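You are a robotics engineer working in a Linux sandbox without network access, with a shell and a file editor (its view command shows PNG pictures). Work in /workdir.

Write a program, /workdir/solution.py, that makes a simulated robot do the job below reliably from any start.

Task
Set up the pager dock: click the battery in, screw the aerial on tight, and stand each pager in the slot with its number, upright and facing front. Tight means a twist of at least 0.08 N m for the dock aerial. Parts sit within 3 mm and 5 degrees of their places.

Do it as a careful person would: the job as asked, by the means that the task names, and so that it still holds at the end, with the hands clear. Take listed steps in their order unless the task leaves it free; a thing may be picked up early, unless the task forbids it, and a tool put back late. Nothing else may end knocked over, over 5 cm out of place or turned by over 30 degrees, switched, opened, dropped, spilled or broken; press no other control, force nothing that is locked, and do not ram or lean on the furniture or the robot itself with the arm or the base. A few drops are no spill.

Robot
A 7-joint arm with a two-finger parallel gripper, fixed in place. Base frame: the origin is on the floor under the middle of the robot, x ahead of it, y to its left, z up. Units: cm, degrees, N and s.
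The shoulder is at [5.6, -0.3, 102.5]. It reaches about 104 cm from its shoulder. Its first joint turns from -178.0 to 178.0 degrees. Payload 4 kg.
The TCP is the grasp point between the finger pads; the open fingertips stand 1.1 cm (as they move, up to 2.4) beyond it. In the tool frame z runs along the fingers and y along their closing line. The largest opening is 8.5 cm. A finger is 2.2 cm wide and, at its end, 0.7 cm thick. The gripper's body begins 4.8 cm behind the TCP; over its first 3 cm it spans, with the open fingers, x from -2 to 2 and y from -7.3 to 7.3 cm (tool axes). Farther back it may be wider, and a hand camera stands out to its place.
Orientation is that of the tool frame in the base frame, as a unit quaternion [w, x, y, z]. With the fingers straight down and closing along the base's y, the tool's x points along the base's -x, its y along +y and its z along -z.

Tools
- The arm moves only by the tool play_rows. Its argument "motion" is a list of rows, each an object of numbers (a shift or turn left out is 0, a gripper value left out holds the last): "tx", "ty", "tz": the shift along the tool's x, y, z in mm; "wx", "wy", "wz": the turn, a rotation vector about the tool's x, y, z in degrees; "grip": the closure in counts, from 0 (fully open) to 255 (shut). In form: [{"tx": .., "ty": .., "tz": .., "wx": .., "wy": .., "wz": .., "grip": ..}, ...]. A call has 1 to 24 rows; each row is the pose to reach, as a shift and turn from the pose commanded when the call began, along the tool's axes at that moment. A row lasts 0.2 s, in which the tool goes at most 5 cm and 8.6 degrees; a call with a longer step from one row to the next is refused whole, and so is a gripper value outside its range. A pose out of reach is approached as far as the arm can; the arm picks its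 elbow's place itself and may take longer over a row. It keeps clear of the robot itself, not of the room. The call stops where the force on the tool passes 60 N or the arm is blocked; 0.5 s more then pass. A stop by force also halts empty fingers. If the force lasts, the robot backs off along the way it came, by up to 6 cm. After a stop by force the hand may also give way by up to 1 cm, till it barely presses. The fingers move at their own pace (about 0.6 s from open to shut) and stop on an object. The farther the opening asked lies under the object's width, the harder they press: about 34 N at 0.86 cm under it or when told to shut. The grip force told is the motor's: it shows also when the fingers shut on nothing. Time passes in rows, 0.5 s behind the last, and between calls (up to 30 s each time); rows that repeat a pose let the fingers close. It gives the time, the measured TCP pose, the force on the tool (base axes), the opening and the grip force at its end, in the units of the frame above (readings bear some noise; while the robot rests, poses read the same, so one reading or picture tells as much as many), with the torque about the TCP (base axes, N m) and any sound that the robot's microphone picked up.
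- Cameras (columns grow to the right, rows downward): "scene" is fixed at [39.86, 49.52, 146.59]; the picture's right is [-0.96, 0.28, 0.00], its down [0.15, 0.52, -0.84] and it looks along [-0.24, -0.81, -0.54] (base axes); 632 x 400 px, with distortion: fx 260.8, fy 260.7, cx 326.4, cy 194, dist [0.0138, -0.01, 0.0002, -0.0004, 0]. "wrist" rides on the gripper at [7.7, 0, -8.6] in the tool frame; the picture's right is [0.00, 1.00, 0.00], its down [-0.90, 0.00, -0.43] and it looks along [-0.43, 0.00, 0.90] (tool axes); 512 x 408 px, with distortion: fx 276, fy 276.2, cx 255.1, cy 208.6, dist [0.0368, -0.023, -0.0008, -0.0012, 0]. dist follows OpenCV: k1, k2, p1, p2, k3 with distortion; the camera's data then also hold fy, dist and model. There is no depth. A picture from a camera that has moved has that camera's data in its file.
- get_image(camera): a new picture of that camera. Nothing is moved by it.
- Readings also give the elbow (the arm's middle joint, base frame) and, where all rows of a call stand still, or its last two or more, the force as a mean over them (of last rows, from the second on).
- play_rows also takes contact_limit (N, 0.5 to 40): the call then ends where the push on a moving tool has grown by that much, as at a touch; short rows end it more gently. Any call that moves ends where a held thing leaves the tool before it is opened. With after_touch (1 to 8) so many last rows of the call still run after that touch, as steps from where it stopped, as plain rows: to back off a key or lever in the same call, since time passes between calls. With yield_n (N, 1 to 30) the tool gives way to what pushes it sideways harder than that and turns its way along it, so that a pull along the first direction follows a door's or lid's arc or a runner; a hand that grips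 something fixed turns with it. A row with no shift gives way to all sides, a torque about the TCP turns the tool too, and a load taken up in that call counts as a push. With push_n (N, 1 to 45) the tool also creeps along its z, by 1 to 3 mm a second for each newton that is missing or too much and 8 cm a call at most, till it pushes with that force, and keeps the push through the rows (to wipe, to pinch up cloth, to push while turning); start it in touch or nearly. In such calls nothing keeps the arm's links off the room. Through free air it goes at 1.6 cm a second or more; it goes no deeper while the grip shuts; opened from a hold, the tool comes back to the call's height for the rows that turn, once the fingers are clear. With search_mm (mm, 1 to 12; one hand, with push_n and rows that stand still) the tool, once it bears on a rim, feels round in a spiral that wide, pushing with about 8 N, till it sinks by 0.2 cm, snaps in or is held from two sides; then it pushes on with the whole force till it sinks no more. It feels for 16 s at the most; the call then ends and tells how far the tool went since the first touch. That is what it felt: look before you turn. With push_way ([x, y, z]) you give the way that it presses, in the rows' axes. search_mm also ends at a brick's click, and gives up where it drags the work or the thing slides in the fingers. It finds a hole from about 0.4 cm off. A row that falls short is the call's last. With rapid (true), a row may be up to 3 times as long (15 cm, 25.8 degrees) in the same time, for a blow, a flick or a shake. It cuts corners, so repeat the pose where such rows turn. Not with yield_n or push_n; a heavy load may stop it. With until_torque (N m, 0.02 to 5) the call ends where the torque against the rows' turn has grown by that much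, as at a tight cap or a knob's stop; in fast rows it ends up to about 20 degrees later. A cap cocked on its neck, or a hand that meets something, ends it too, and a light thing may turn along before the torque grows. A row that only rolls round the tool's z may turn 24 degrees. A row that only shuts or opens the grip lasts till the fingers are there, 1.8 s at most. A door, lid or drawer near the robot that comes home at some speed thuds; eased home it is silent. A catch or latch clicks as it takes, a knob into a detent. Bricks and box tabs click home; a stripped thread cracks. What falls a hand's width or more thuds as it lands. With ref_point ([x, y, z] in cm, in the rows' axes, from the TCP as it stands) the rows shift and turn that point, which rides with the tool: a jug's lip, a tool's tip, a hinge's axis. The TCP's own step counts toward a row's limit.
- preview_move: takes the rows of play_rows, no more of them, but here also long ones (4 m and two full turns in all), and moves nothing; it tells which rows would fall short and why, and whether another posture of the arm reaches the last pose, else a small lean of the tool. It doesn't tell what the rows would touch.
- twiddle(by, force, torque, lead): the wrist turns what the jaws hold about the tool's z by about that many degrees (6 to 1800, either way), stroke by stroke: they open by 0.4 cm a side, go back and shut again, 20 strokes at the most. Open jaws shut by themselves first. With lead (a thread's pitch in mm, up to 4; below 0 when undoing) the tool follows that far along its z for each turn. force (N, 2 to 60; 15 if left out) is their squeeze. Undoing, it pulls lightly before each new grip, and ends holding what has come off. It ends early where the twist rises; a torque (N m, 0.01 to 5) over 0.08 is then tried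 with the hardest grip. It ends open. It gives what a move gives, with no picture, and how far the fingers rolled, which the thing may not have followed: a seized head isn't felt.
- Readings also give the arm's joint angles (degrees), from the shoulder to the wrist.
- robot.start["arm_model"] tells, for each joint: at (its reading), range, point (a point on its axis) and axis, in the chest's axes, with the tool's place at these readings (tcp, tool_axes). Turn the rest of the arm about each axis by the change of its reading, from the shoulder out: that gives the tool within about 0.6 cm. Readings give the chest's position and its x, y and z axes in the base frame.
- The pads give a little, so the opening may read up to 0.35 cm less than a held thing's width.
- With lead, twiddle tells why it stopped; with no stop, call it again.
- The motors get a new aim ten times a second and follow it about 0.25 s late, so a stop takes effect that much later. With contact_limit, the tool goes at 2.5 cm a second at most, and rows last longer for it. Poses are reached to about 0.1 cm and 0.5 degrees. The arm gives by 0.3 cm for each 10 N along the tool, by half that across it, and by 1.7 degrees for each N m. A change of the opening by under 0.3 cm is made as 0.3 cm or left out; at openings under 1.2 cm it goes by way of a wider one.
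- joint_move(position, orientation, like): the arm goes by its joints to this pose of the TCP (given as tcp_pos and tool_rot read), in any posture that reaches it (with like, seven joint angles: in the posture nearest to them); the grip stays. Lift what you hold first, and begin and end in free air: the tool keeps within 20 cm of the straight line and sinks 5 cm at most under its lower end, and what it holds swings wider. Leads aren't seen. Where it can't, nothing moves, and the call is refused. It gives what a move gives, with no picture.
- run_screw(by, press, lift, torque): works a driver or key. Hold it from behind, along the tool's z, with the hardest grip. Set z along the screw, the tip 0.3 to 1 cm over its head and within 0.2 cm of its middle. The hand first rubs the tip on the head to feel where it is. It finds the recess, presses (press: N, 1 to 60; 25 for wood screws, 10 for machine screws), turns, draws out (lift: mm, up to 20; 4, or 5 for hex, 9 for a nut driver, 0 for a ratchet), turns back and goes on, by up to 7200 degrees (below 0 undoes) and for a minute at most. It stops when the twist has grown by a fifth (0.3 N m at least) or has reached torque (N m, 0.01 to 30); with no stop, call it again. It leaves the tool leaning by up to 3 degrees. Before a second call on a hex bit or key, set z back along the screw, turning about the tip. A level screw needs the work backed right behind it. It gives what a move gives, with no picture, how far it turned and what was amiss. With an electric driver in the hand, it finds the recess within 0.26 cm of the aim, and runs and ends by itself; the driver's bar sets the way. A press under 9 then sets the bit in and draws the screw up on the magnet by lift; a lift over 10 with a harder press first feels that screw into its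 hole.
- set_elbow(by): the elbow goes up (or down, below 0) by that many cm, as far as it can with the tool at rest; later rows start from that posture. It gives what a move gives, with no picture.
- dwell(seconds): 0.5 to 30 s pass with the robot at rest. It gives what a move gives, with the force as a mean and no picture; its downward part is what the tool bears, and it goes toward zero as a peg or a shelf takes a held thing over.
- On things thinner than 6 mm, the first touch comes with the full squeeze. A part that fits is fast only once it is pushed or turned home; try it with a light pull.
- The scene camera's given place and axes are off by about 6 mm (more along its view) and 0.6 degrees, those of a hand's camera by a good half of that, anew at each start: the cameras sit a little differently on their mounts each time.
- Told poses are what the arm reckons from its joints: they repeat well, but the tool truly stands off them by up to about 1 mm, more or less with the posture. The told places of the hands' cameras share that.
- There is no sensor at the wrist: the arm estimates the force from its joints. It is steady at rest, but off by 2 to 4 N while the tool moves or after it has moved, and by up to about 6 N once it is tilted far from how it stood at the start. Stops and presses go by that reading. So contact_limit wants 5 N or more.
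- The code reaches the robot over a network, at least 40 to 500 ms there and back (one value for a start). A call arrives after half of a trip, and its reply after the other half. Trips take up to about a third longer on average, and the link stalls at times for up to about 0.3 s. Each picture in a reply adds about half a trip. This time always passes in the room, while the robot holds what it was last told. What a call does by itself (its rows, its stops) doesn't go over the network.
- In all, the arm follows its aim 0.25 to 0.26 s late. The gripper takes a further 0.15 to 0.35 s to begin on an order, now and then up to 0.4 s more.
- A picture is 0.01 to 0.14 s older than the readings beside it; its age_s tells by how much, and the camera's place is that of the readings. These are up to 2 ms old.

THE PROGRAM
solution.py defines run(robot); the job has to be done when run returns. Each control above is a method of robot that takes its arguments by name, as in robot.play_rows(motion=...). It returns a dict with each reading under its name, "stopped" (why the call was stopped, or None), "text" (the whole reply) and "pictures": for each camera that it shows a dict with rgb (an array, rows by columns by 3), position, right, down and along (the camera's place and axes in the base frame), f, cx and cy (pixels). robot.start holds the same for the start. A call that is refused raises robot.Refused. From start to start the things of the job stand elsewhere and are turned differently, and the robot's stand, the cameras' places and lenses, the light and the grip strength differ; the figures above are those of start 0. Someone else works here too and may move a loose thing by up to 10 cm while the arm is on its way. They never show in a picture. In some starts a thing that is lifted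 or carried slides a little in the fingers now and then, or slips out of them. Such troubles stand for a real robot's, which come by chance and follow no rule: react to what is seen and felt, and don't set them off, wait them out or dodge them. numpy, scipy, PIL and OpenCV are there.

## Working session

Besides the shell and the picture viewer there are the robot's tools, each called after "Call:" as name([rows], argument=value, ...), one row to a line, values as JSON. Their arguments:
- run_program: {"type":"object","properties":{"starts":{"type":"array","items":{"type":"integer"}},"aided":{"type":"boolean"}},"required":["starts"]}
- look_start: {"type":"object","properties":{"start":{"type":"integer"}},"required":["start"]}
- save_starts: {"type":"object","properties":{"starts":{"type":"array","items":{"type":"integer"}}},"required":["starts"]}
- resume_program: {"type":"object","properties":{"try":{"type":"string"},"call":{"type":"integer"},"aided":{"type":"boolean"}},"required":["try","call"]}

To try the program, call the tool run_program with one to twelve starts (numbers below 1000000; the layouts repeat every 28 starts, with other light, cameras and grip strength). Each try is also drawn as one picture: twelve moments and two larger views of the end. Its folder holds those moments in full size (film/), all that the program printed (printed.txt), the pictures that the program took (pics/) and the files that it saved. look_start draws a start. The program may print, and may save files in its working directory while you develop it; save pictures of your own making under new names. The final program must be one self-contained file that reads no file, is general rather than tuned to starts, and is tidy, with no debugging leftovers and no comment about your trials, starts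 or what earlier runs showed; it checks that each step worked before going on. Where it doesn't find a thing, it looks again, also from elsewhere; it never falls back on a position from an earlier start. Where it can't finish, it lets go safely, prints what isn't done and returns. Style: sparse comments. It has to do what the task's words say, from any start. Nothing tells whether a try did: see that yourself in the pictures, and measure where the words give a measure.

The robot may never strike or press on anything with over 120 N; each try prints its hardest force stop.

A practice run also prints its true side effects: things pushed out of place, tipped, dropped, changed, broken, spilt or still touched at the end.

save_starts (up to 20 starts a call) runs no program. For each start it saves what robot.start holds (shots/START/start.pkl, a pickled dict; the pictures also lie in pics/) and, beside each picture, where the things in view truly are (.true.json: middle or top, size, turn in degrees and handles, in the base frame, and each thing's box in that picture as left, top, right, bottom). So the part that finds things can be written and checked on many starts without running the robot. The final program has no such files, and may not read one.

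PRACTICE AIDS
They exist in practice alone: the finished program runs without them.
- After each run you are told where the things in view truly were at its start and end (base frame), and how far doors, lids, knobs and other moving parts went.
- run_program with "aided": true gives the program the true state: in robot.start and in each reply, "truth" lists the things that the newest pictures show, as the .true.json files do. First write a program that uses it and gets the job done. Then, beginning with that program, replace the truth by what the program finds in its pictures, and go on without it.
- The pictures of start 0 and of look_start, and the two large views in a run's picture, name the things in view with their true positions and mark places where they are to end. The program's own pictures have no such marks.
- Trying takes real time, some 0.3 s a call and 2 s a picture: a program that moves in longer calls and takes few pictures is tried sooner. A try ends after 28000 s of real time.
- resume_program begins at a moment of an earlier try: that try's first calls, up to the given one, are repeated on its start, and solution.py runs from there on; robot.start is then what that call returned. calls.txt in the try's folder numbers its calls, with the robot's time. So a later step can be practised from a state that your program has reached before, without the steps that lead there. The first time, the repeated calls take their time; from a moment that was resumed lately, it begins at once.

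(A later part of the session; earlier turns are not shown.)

```bash
cd /workdir && sed -n 520,1050p solution.py
```

```text
    E = np.array(rows)
    beyond = eye + 3 * (E[:, :3] - eye)
    on_base = E[:, 2] < 2.01
    covered = np.where(on_base, hidden(eye, beyond, [(AERIAL_BOXES[1][0], AERIAL_BOXES[1][1] + [0.2, 0.2, -0.1])]),
                       hidden(eye, beyond, [(AERIAL_BOXES[0][0], AERIAL_BOXES[0][1] + 0.15)]))
    return Shape(E[~covered], silhouette=True)


def pager_shape(view, T):
    """The pager's print where it is in good view, else the outlines of its red cap and its body."""
    eye, rows = apply(inv(T), view.eye), []
    if unit(eye)[2] > 0.35:
        return PAGER_FACE
    for axis, side in ((0, 0), (0, 1), (1, 1), (2, 0), (2, 1)):
        if (eye[axis] - CAP[axis, side]) * (2 * side - 1) > 0.3:
            face = np.roll(rectangle(CAP[axis - 2], CAP[axis - 1], CAP[axis, side]), axis + 1, 1)
            rows.append(outline(face, RED, 1, 0.25, 0.15))
    rows = np.concatenate(rows + [PAGER_FACE.marks[:None if unit(eye)[2] > GRAZING else 0]])
    _, index, count = np.unique(np.round(rows[:, :3], 2), axis=0, return_index=True, return_counts=True)
    return Shape(rows[index[count == 1]], PAGER_BLOCK.rims, PAGER_BLOCK.solids)


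def lettering_marks():
    """The tops and feet of the battery's two lines of lettering, and the sides of its upright strokes."""
    lines = ((0.87, -1, (-2.0, -1.8, -1.17, -0.75, -0.5, -0.15, 0.1, 0.45, 0.7, 1.05, 1.25)),
             (0.2, 1, (-2.0, -1.8, -0.61, -0.02, 0.45, 0.7, 1.02, 1.84)),
             (-0.55, -1, (-2.05, -1.52, -0.38, -0.08, 0.24, 0.55)), (-0.95, 1, (-1.05, -0.38, -0.08, 0.24, 0.55)))
    stems = [*itertools.product((-2.06, -0.61, -0.02, 0.39, 1.02), (0.4, 0.65)), (1.84, 0.3), (1.84, 0.4)]
    return np.array([(x, y, 1.1, 1, 0, 0, 0, side, 0, GREY) for y, side, xs in lines for x in xs]
                    + [(x - 0.075 * side, y, 1.1, 0, 1, 0, side, 0, 0, GREY) for x, y in stems for side in (-1, 1)])


def battery_shape(view, T):
    """The battery's outline; where the lettering shows, that stands in for the sides in view, which mirror the ground."""
    eye, half = apply(inv(T), view.eye), BATTERY_BOXES[0][1][:2]
    if unit(eye)[2] < 0.5:
        return BATTERY
    mirroring = (BATTERY.rims[:, :2] * np.sign(eye[:2]) > half - 0.1) & (np.abs(eye[:2]) > half)
    return Shape(LETTERING, BATTERY.rims[~mirroring.any(1)], BATTERY.solids, BATTERY.sign)


def coat(boxes, paint, step, margin):
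    """Panels of a paint on boxes, and a halo round them that counts against it. Rows: point, normal, paint."""
    body, halo = panels(boxes, step), panels([(B, h + margin) for B, h in boxes], 1.2 * step)
    rows = np.r_[body * np.repeat([1, 1.5], 3), halo * np.repeat([1, -0.5], 3)]
    return np.c_[rows, np.repeat([1, -1], [len(body), len(halo)]), np.full(len(rows), paint)]


def pager_coat():
    cap, bar = panels([box(*CAP)], 0.8), panels([box((-1.83, 1.83), (3.48, 4.16), (0.7, 0.75))], 0.8)
    red = np.r_[cap[cap[:, 4] > 0], bar[bar[:, 5] > 0]] * np.repeat([1, 2.5], 3)
    return np.r_[coat(PAGER_BOXES, GREY, 1.0, 0.7), np.c_[red, np.tile([1, RED], (len(red), 1))]]


DOCK = dock_shape()
FINGERS = finger_shape()
BATTERY = block_shape(BATTERY_BOXES, BLUE, 1, 0.05)
LETTERING = lettering_marks()
PAGER_FACE = Shape(np.concatenate(
    [outline(LABEL, GREY, 1, 0.2), outline(RED_BAR, RED, 1, 0.25)]
    + [outline(rectangle((s * 0.5, s * 0.93), (-4.4, -3.8), 0.75), YELLOW, 1, 0.15, 0.13) for s in (-1, 1)]),
    solids=PAGER_BOXES)
PAGER_BLOCK = block_shape(PAGER_BOXES, GREY, -1, 0.05)
PAGER_COAT = pager_coat()
BATTERY_COAT = coat(BATTERY_BOXES, BLUE, 0.9, 0.6)
AERIAL_COAT = coat([(B, h * [0.85, 0.85, 1]) for B, h in AERIAL_BOXES], GREY, 0.7, 0.4)


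# ---------------------------------------------------------------- finding things in pictures

FLAT = (1.0, 1.0, 0, 0, 0, 5)
FREE = (1.0, 1.0, 1.0, 15, 15, 10)
FLIPS = [np.eye(4), turn(x=180), turn(y=180), turn(z=180)]


def shape_for(shape, view, T):
    return shape(view, T) if callable(shape) else shape


def refine(views, shape, T, slack=FLAT, reaches=(4, 3, 2, 2), others=(), axes=None, bloom=0.0):
    """Fits a thing's pose, moving it along the given axes (the room's, if none) about its origin."""
    A = pose(np.eye(3) if axes is None else axes[:3, :3], T[:3, 3])
    used = np.flatnonzero(slack)
    spread, rest = np.eye(6)[used], inv(A) @ T

    def moved(v):
        return A @ nudge(v @ spread) @ rest

    jobs = [(w, shape_for(shape, w, T), others, lambda v, w=w: (moved(v), w.cam))
            for w in views if w.inside(w.project(T[:3, 3]), -60)]
    v, share = fit(jobs, np.array(slack)[used], reaches, bloom) if jobs else (np.zeros(len(used)), 0.0)
    return moved(v), share


def label_corners(view):
    """The corners of every white label with a red bar above it."""
    grey, found = view.layers[..., GREY], []
    bar = np.float32([[(x, 3.82) for x in np.linspace(-1.4, 1.4, 7)], [(x, 1.4) for x in (-1.3, 1.3, -1.2, 1.2, -1.1, 1.1, 1.3)]])
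    for level in (0.6, 0.45, 0.8, 0.3, 1.0, 1.2, 0.2):
        for c in cv2.findContours((grey > level).astype(np.uint8), cv2.RETR_LIST, cv2.CHAIN_APPROX_SIMPLE)[0]:
            area = cv2.contourArea(c, oriented=True)
            if not 130 < -area < 40000:
                continue
            hull = cv2.convexHull(c, clockwise=True)
            quad = cv2.approxPolyDP(hull, 0.045 * cv2.arcLength(hull, True), True)[:, 0].astype(np.float32)
            if len(quad) != 4 or not 0.7 < -area / cv2.contourArea(quad) < 1.35:
                continue
            if any(np.linalg.norm(quad.mean(0) - q.mean(0)) < 4 for q in found):
                continue
            redness = []
            for k in range(4):
                H = cv2.getPerspectiveTransform(np.float32(LABEL[:, :2]), np.roll(quad, k, 0))
                c = view.sample(view.colour, cv2.perspectiveTransform(bar, H))
                red = np.median((c[..., 0] - c[..., 1]) / (c[..., 0] + 0.08), 1)
                redness.append(red[0] - red[1])
            if max(redness) > 0.13:
                found.append(np.roll(quad, np.argmax(redness), 0))
    return found


def label_poses(view, quad):
    _, turns, shifts, _ = cv2.solvePnPGeneric(LABEL - 0.75 * UP, quad.astype(float), view.K, view.dist, flags=cv2.SOLVEPNP_IPPE)
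    return [view.cam @ pose(cv2.Rodrigues(r)[0], t.ravel()) @ shift(z=-0.75) for r, t in zip(turns, shifts)]


def read_digit(view, T):
    """How well each of the digits 1 to 8 matches a pager's label."""
    ink = view.patch(T @ shift(z=0.75), np.linspace(-0.9, 0.9, 10), np.linspace(2.7, 0.1, 14))[..., GREY]
    return DIGIT_INK @ standardised(-ink)


def find_pagers(view, table=None):
    """The pose and digit match of each pager whose label shows."""
    found = []
    for quad in label_corners(view):
        T, share = None, 0.0
        if table is not None:
            X = view.on_level(quad, table + 1.5)
            if np.abs(np.linalg.norm(X - np.roll(X, 1, 0), axis=1) - 3.2).max() < 0.7:
                up = X[2] + X[3] - X[0] - X[1] + np.cross(UP, X[1] + X[2] - X[0] - X[3])
                T, share = refine([view], PAGER_FACE, shift(*X.mean(0)) @ turn(z=heading(up) - 90) @ shift(*-LABEL.mean(0)))
        if share < 0.75:
            for start in label_poses(view, quad):
                loose, agree = refine([view], PAGER_FACE, start, (3, 3, 3, 20, 20, 20), (4, 3, 3, 2, 2))
                if agree > share + 0.15 * (T is not None and table is not None):
                    T, share = loose, agree
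        if share > 0.55 and view.sees(apply(T, LABEL * [0.6, 1, 1])).all():
            digits = read_digit(view, T)
            if digits.max() > 0.65:
                found.append((T, digits))
    return found


def find_dock(view, table, least=0.45):
    """The dock's pose by its plan view, or None."""
    res, size = 0.5, 180
    plan = np.ones((46, 42, 2), np.float32) * np.float32([0.85, 0.9])
    x, y = np.meshgrid((np.arange(42) - 20.5) * res, (np.arange(46) - 22.5) * res)
    plan[(np.abs(x) < 9) & (np.abs(y) < 10)] = (1, 0)
    for cx, cy, a, b, shade in [(*c, 2.7, 1.3, 0.4) for c in SLOTS.values()] + [(*BAY, 3.2, 2.2, 0.5), (*BAY, 2.6, 1.6, 0.9)]:
        plan[(np.abs(x - cx) < a) & (np.abs(y - cy) < b), 0] = shade
    plan[np.hypot(x - STUD[0], y - STUD[1]) < 0.8] = (0.6, 1.5)
    centre = view.on_level(view.K[:2, 2] * [1, 0.8], table + 3)[0]
    axis = (np.arange(size) - (size - 1) / 2) * res
    layers = np.dstack([view.layers[..., GREY], 4 * view.layers[..., YELLOW]]).clip(-1, 1.3)
    guesses = []
    for yaw in range(0, 360, 5):
        T = shift(*centre) @ turn(z=yaw)
        match = cv2.matchTemplate(view.patch(T, axis, axis, layers), plan, cv2.TM_CCOEFF_NORMED)
        _, score, _, (i, j) = cv2.minMaxLoc(match)
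        guesses.append((score, T @ shift(axis[i] + 20.5 * res, axis[j] + 22.5 * res, -3)))
    score, T = max(guesses, key=lambda g: g[0])
    if score < least:
        return None
    T, share = max((refine([view], DOCK, T @ shift(y=dy), (2, 2, 2, 0, 0, 5), (7, 5, 4, 3, 2, 2)) for dy in (0, -1.2, 1.2)),
                   key=lambda f: f[1])
    return T if share > least and view.sees(apply(T, [(*STUD, 3), (*BAY, 3), (0, -4, 4)])).all() else None


def calibrate(views, dock, pagers, mount):
    """The hand camera's true mounting and the dock's pose, from the dock, the lying pagers and the open fingers."""
    def camera(w, v):
        return w.told @ mount @ nudge(v[:6])

    def dock_at(v):
        return dock @ shift(*v[6:9]) @ turn(z=v[9])

    def pager_at(k, v):
        x, y, yaw = v[10 + 3 * k:13 + 3 * k]
        return raised(pagers[k], v[8]) @ shift(x, y) @ turn(z=yaw)

    jobs = [(w, DOCK, (), lambda v, w=w: (dock_at(v), camera(w, v))) for w in views]
    jobs += [(w.unblocked(), FINGERS, (), lambda v, w=w: (w.tool, camera(w, v))) for w in views]
    jobs += [(w, PAGER_FACE, (), lambda v, w=w, k=k: (pager_at(k, v), camera(w, v)))
             for w in views for k, T in enumerate(pagers) if w.sees(apply(T, LABEL)).all()]
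    v, share = fit(jobs, [0.4] * 6 + [1, 1, 1, 2] + [1, 1, 2] * len(pagers), (4, 3, 2, 2) if pagers else (7, 5, 4, 3, 2, 2), 1.0)
    return mount @ nudge(v[:6]), dock_at(v), share


def blobs(mask, least):
    n, labels, stats, _ = cv2.connectedComponentsWithStats(mask.astype(np.uint8))
    return [np.argwhere(labels == k)[:, ::-1].astype(float) for k in range(1, n) if stats[k, cv2.CC_STAT_AREA] >= least]


def covered(view, boxes, grow=2):
    """The pixels that these boxes cover."""
    mask = np.zeros(view.rgb.shape[:2], np.uint8)
    for B, h in boxes:
        uv = view.project(apply(B, np.array(list(itertools.product((-1, 1), repeat=3))) * h))
        if (uv > -999).all():
            cv2.fillConvexPoly(mask, cv2.convexHull(np.round(uv).astype(np.int32)), 1)
    return cv2.dilate(mask, np.ones((2 * grow + 1,) * 2, np.uint8)) > 0


def seen_size(view, pixels, z):
    """The middle of a blob at height z, and its area across the line of sight."""
    X = view.on_level(pixels.mean(0), z)[0]
    depth = (X - view.eye) @ view.cam[:3, 2]
    return X, len(pixels) * (depth / view.K[0, 0]) ** 2 * depth / np.linalg.norm(X - view.eye)


def distinct(guesses, gap):
    kept = []
    for T in guesses:
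        if not any(within(T, K, gap, 30) for K in kept):
            kept.append(T)
    return kept


def lettering(views, T):
    """Above 0 where the battery's large lettering lies on its +z face the right way round, below 0 if turned about."""
    contrast = []
    for w in views:
        if unit(w.eye - T[:3, 3]) @ T[:3, 2] > 0.4 and w.sees(apply(T, rectangle((-2, 2), (-1, 1), 1.1))).all():
            c = w.patch(T @ shift(z=1.1), np.linspace(-2, 2, 25), np.array([0.5, 0.3, -0.3, -0.5]), w.colour)
            pale = (c[..., 0] / (c[..., 2] + 0.02)).mean(1)
            contrast.append(pale[:2].mean() - pale[2:].mean())
    return np.median(contrast) if contrast else 0.0


def by_lettering(views, T):
    return max((T @ F for F in FLIPS), key=lambda T: lettering(views, T))


def find_battery(views, world):
    """The battery's pose as it lies on the table, or None."""
    table, others, spots = world.table, world.dark(), []
    for w in views:
        c = w.colour
        mask = (c[..., 2] - c[..., 0] > 0.3 * c[..., 2] + 0.03) & ~covered(w, w.blockers)
        for pixels in blobs(cv2.morphologyEx(mask.astype(np.uint8), cv2.MORPH_CLOSE, np.ones((7, 7))), 120):
            X, area = seen_size(w, pixels, table + 1.3)
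            if 9 < area < 34 and world.may_lie(X, w):
                spots.append((w, shift(X[0], X[1], table)))
    best = (None, 0.6)
    for spot in distinct([T for _, T in spots], 1.5):
        first = next(w for w, T in spots if T is spot)
        for rest in (shift(z=1.1), shift(z=1.75) @ turn(x=90), shift(z=2.75) @ turn(y=90)):
            T, share = max((refine([first], BATTERY, spot @ turn(z=a) @ rest, (1, 1, 0, 0, 0, 20), (8, 6, 4, 2), others)
                            for a in range(0, 180, 30)), key=lambda f: f[1])
            if share > 0.5:
                best = max(best, refine(views, BATTERY, T, others=others), key=lambda f: f[1])
            if share > 0.8:
                break
    if best[0] is None:
        return None
    return by_lettering(views, best[0])


def find_aerial(views, world):
    """The aerial's pose as it stands or lies on the table, or None."""
    table, others, guesses = world.table, world.dark(), []
    for w in views:
        grey = w.layers[..., GREY]
        mask = (grey < 0.55 * cv2.morphologyEx(grey, cv2.MORPH_CLOSE, np.ones((61, 61)))) & ~covered(w, w.blockers + others, 3)
        for pixels in blobs(mask, 80):
            X, area = seen_size(w, pixels, table + 1.5)
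            if not (2.5 < area < 16 and world.may_lie(X, w)):
                continue
            inner = np.zeros(mask.shape, np.uint8)
            inner[pixels[:, 1].astype(int), pixels[:, 0].astype(int)] = 1
            _, depth, _, thickest = cv2.minMaxLoc(cv2.distanceTransform(inner, cv2.DIST_L2, 5))
            base = w.on_level(np.array(thickest, float), table + 1.05)[0]
            if not 0.6 < depth * ((base - w.eye) @ w.cam[:3, 2]) / w.K[0, 0] < 1.6:
                continue
            tip = w.on_level(pixels[np.linalg.norm(pixels - thickest, axis=1).argmax()], table + 0.5)[0]
            spot = shift(base[0], base[1], table)
            guesses.append((w, spot))
            if 4.5 < np.linalg.norm(tip - base) < 7.5:
                guesses.append((w, spot @ turn(z=heading(tip - base) - 90) @ shift(y=-1.1) @ AERIAL_LYING))
    rough = [refine([w], aerial_shape, T, (1, 1, 0, 0, 0, 8 * (T[2, 2] < 0.5)), (5, 3, 2), others) for w, T in guesses]
    best = (None, 0.6)
    for T in distinct([T for T, share in sorted(rough, key=lambda f: -f[1]) if share > 0.55], 1)[:6]:
        best = max(best, refine(views, aerial_shape, T, (1, 1, 0, 0, 0, 5 * (T[2, 2] < 0.5)), others=others), key=lambda f: f[1])
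    return best[0]


def evidence(view, dock, things):
    """For each paint, a picture that is 1 where it shows on something unknown, -1 where it is missing, else 0."""
    (r, g, b), grey = np.moveaxis(view.colour, -1, 0), view.layers[..., GREY]
    plate, walls = covered(view, placed(dock, DOCK_BOXES[:1])), covered(view, placed(dock, DOCK.solids), 1)
    taken, tint = covered(view, view.blockers + things), cv2.blur((r - b) / (r + b + 0.1), (3, 3))
    red, blue = [cv2.morphologyEx(np.uint8(m), cv2.MORPH_CLOSE, np.ones((n, n))) > 0
                 for m, n in ((r - g > 0.25 * r + 0.03, 5), (b - r > 0.3 * b + 0.03, 9))]
    odd = (grey < 0.38) | red | (~plate & (tint < np.percentile(tint[grey > np.median(grey)], 70) - 0.055))
    table = np.zeros(grey.shape, np.uint8)
    bare = cv2.findNonZero(cv2.morphologyEx(np.uint8(~odd & ~taken | plate), cv2.MORPH_OPEN, np.ones((9, 9))))
    if bare is not None:
        cv2.fillConvexPoly(table, cv2.convexHull(bare), 1)
    maps = np.dstack([np.where(walls, 0, 2.0 * odd - 1) * table, np.where(red, 1, walls - 1), np.where(blue, 1, walls - 1)])
    return cv2.GaussianBlur(np.float32(maps * ~taken[..., None]), (0, 0), 1.5)


def likeness(sights, coat, poses):
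    """How much of a coat at each pose agrees with the evidence, less what doesn't; about 1.5 at best."""
    X, N = apply(poses, coat[:, :3]), coat[:, 3:6] @ poses[:, :3, :3].transpose(0, 2, 1)
    total = 0
    for view, maps in sights:
        uv = view.project(X)
        facing = np.maximum(0, coat[:, 6] * (N * unit(view.eye - poses[:, None, :3, 3])).sum(-1)) * coat[:, 6]
        total = total + (view.sample(maps, uv)[:, np.arange(len(coat)), coat[:, 7].astype(int)] * facing * view.inside(uv)).sum(1)
    return total / len(sights) / (np.linalg.norm(coat[coat[:, 6] > 0, 3:6], axis=1).sum() / 6)


def stirred(poses, steps, pivot):
    """Poses shifted and turned along the room's axes, about a point of their own."""
    T, D = poses @ shift(*pivot), nudge(steps)
    D[..., :3, :3], D[..., :3, 3] = D[..., :3, :3] @ T[..., :3, :3], D[..., :3, 3] + T[..., :3, 3]
    return D @ shift(*-pivot)


def climb(merit, spots, rests, pivot, rng):
    """The best poses that a random search finds, beginning with the pivot on each spot."""
    n = len(spots)
    poses = stirred(np.array(rests)[rng.integers(len(rests), size=n)], np.eye(6)[5] * rng.uniform(0, 360, (n, 1)), pivot)
    tilts = rng.normal(size=(n, 3)) * rng.choice([0, 30], (n, 1))
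    poses = stirred(poses, np.c_[spots - apply(poses, [pivot])[:, 0], tilts], pivot)
    merits, flips = merit(poses), np.array([shift(*pivot) @ F @ shift(*-pivot) for F in FLIPS])
    for count, size in zip(np.geomspace(40, 6, 20).astype(int), np.geomspace(1, 0.12, 20)):
        poses = poses[np.argsort(-merits)[:count], None]
        steps = rng.normal(size=(count, 28, 6)) * (rng.random((count, 28, 6)) < 0.5) * size * [1, 1, 1, 15, 15, 15]
        trials = np.concatenate([poses @ flips, stirred(poses, steps, pivot)], 1)
        merits = merit(trials.reshape(-1, 4, 4)).reshape(count, -1)
        poses, merits = trials[np.arange(count), merits.argmax(1)], merits.max(1)
    return poses[np.argsort(-merits)]


def find_stray(views, part, world, near):
    """The pose of a part that lies anyhow and on anything, within 20 cm of a spot; or None."""
    rng, step, pivot = np.random.default_rng(0), 0.6, part.points.mean(0)
    sights = [(w, evidence(w, world.dock, world.things(part))) for w in views]
    corner = np.r_[near[:2] - 21, world.table - 2]
    cells = corner + step * np.moveaxis(np.indices((70, 70, 28)), 0, -1)
    free = np.minimum(world.distance(cells, part), cells[..., 2] - world.table)
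    votes = np.array([w.sample(maps[..., int(part.coat[0, 7])], uv) * w.inside(uv)
                      for w, maps in sights for uv in [w.project(cells.reshape(70, -1, 3))]]).reshape(len(views), -1)
    possible = (votes.min(0) > -0.3) & (votes.sum(0) > 1) & ((free > 0.3) & (world.footing(cells) > -2)).ravel()
    chance = possible * np.exp(-free.ravel() / 2)
    if not chance.any():
        return None
    probes, dark = skin(part.boxes, 2.3), world.dark(part)

    def merit(poses):
        at = np.moveaxis((apply(poses, probes) - corner) / step, -1, 0)
        gap = ndimage.map_coordinates(free, at, order=1, mode="nearest").min(1)
        return likeness(sights, part.coat, poses) - 0.4 * np.maximum(np.abs(gap) - 0.15, 0) - 0.02 * (poses[:, 2, 3] - world.table)

    fits = []
    spots = cells.reshape(-1, 3)[rng.choice(chance.size, 3000, p=chance / chance.sum())]
    for T in distinct(climb(merit, spots, part.rests, pivot, rng), 0.5)[:3]:
        T, share = refine(views, part.shape, part.orient(views, T), FREE, (6, 4, 3, 2, 2), dark)
        T = part.orient(views, T)
        rest = max(part.rests, key=lambda R: R[2, :3] @ T[2, :3])
        swing = Rotation.align_vectors([UP], [T[:3, :3] @ rest[2, :3]])[0].as_rotvec(degrees=True)
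        level = stirred(T, np.r_[0, 0, 0, swing], pivot)
        level, agree = refine(views, part.shape, raised(level, world.table + rest[2, 3] - level[2, 3]), others=dark)
        fits += [(S, merit(S[None])[0], share, bonus) for S, share, bonus in ((T, share, 0), (level, agree, 0.15))]
    T, like, share, _ = max(fits, key=lambda f: sum(f[1:]))
    return T if like > 0.25 and like + share > 1.1 else None


def standing_points(a, b, table, known):
    """Points above the table that two views, a sideways step apart, agree on; rows of a point and its pixel's area."""
    K, size = a.K, a.rgb.shape[1::-1]
    right = unit(b.eye - a.eye)
    down = unit(np.cross(a.cam[:3, 2], right))
    R = np.c_[right, down, np.cross(right, down)]
    flat, free = [], []
    for w in (a, b):
        maps = cv2.initUndistortRectifyMap(K, w.dist, R.T @ w.cam[:3, :3], K, size, cv2.CV_32FC1)
        flat.append(np.pad(cv2.remap(np.uint8(np.clip(w.colour * 170, 0, 255)), *maps, cv2.INTER_LINEAR), ((0, 0), (128, 0), (0, 0))))
        free.append(cv2.remap(np.uint8(~covered(w, w.blockers + known, 5)), *maps, cv2.INTER_NEAREST) > 0)
    matcher = cv2.StereoSGBM_create(0, 128, 7, P1=600, P2=4000, disp12MaxDiff=1, uniquenessRatio=15, speckleWindowSize=120, speckleRange=1)
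    shifts = matcher.compute(*flat)[:, 128:] / 16
    left, right = [f[:, 128:].astype(np.float32).mean(2) for f in flat]
    v, u = np.mgrid[:size[1], :size[0]].astype(np.float32)
    there = np.float32(u - shifts)
    other = cv2.remap(right, there, v, cv2.INTER_LINEAR)

    def spread(p, q):
        return cv2.blur(p * q, (9, 9)) - cv2.blur(p, (9, 9)) * cv2.blur(q, (9, 9))

    agree = spread(left, other) / np.sqrt(np.maximum(spread(left, left) * spread(other, other), 1))
    good = ((shifts > 5) & (agree > 0.9) & (np.abs(cv2.Sobel(left, cv2.CV_32F, 1, 0)) > 25) & free[0] & (there > 6)
            & (u < size[0] - 6) & (cv2.remap(np.uint8(free[1]), there, v, cv2.INTER_NEAREST) > 0))
    depth = K[0, 0] * np.linalg.norm(b.eye - a.eye) / shifts[good]
    X = a.eye + (np.c_[u[good], v[good], np.ones(len(depth))] @ inv(K).T * depth[:, None]) @ R.T
    return np.c_[X, (depth / K[0, 0]) ** 2][(X[:, 2] > table + 2) & (depth < 70)]


def dense(rows):
    """Those of the standing points that lie on or next to a surface; lone specks are false matches."""
    points, tree = rows[:, :3], cKDTree(rows[:, :3])
    near, wide = [tree.query_ball_point(points, radius, return_length=True) for radius in (1.0, 1.5)]
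    surface = cKDTree(points[(near >= 12) & (wide * rows[:, 3] > 0.45)])
    return points[(near >= 12) & (surface.query(points)[0] < 3)]


def bare_top(views, X, sample):
    """Which of a grid of points on the table's level are in view, and which of them look like the sample's points."""
    seen, bare = np.zeros((2, *sample.shape), bool)
    for view in views:
        visible = view.sees(X.reshape(-1, 3)).reshape(sample.shape)
        if (visible & sample).sum() > 50:
            c = np.log(view.sample(cv2.blur(view.colour, (3, 3)), view.project(X)) + 0.02)
            c -= np.median(c[visible & sample], 0)
            seen |= visible
            bare |= visible & (c.std(-1) < 0.05) & (np.abs(c.mean(-1) + 0.1) < 0.5)
    return seen, bare


# ---------------------------------------------------------------- the robot's controls

def between(A, B, s):
    v = offset(A, B)
    return A @ nudge(v * s)


def route_poses(route, step, swing):
    """Poses along straight legs, at most step (cm) and swing (degrees) apart, without the first."""
    out = []
    for A, B in zip(route, route[1:]):
        d, a = apart(A, B)
        n = max(1, int(np.ceil(max(d / step, a / swing) - 1e-6)))
        out += [between(A, B, (k + 1) / n) for k in range(n)]
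    return out


def counts(width):
    return int(round(np.clip(255 * (1 - width / FULL_OPEN), 0, 255)))


class Arm:
    def __init__(self, robot):
        self.robot, self.kin, self.mount, self.snaps, self.view = robot, Kinematics(robot.start), np.eye(4), 0, None
        self.note(robot.start)
        self.lens = inv(self.T) @ View(robot.start["pictures"]["wrist"]).told

    def note(self, reply, goal=None, touching=False):
        """Takes in a reply; tells whether the goal was reached. The aim is the pose that rows count from."""
        w, x, y, z = reply["tool_rot"]
        self.T = pose(Rotation.from_quat([x, y, z, w]).as_matrix(), reply["tcp_pos"])
        self.q, self.force = np.array(reply["joint angles"]), np.array(reply["wrist_force"])
        self.width, self.reply = reply["width"], reply
        self.aim = self.T
        self.snaps += any(line.startswith("heard") and "snap" in line for line in reply["text"].splitlines())
        if goal is None or "now the measured one" in reply["text"]:
            return False
        sag = self.T[2, 3] - goal[2, 3]
        if within(self.T, raised(goal, sag), 0.4 if touching else 0.2, 1.8):
            self.aim = raised(goal, sag * (abs(sag) > 0.1))
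        return not reply["stopped"] and within(self.T, goal, 0.5, 2)

    def check_stop(self):
        """Gives up on a stop, unless the arm only kept clear of the robot itself and may try another way."""
        if self.reply["stopped"] and "robot's body" not in self.reply["stopped"]:
            raise Trouble("the arm " + self.reply["stopped"].split(";")[0])

    def turned_over(self):
        return abs(self.q[4]) > 90 and self.q[5] < 0

    def look(self):
        view = self.view = View(self.robot.get_image(camera="wrist")["pictures"]["wrist"], self.mount)
        self.T = view.tool = view.told @ inv(self.lens)
        hand = finger_boxes(self.width) + knuckle_boxes(self.width) + HAND_BODY[:1]
        view.blockers = placed(self.T, [(B, h + 0.2) for B, h in hand])
        return view

    def rows(self, poses):
        keys = ("tx", "ty", "tz", "wx", "wy", "wz")
        return [dict(zip(keys, (offset(self.aim, P) * [10, 10, 10, 1, 1, 1]).tolist())) for P in poses]

    def reaches(self, route):
        poses = route_poses([self.aim, *route], 100, 100)
        return not self.robot.preview_move(motion=self.rows(poses)).get("would fall short")

    def glide(self, *route, step=2.0, swing=6.0, **options):
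        """Goes along straight legs; tells whether the last pose was reached."""
        poses = route_poses([self.aim, *route], step, swing)
        for _ in range(4 + len(poses) // 24):
            piece, width = poses[:24], self.width
            if self.note(self.robot.play_rows(motion=self.rows(piece), **options), piece[-1], bool(options)):
                poses = poses[24:]
            elif "held" in (self.reply["stopped"] or "") and abs(self.width - width) < 0.3:
                poses = poses[np.argmin([np.dot(apart(self.T, P), (1 / step, 1 / swing)) for P in piece]):]
            else:
                break
            if not poses:
                return True
        return False

    def steer(self, *route, width=None):
        """Rows round something fixed, which may hold the tool off its aim. With free fingers, drift is taken out."""
        poses = route_poses([self.aim, *route], 2, 8) or [self.aim]
        rows = self.rows(poses) if width is None else [{"grip": counts(width)}]
        self.note(self.robot.play_rows(motion=rows))
        if self.reply["stopped"] or not within(self.T, poses[-1], 1.0, 4):
            raise Trouble("the hand can't follow its way")
        free = width is None and self.reply["gripper_force"] < 5
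        self.aim = between(poses[-1], self.T, 0.3 * free)

    def settle(self, T):
        for _ in range(2):
            if not within(self.aim, T, 0.03, 0.3):
                self.lower(T, 14, 0.4)
        if not within(self.T, T, 0.4, 2):
            raise Trouble("the hand can't line up")

    def rise(self, h):
        return self.glide(raised(self.aim, h), step=1)
```

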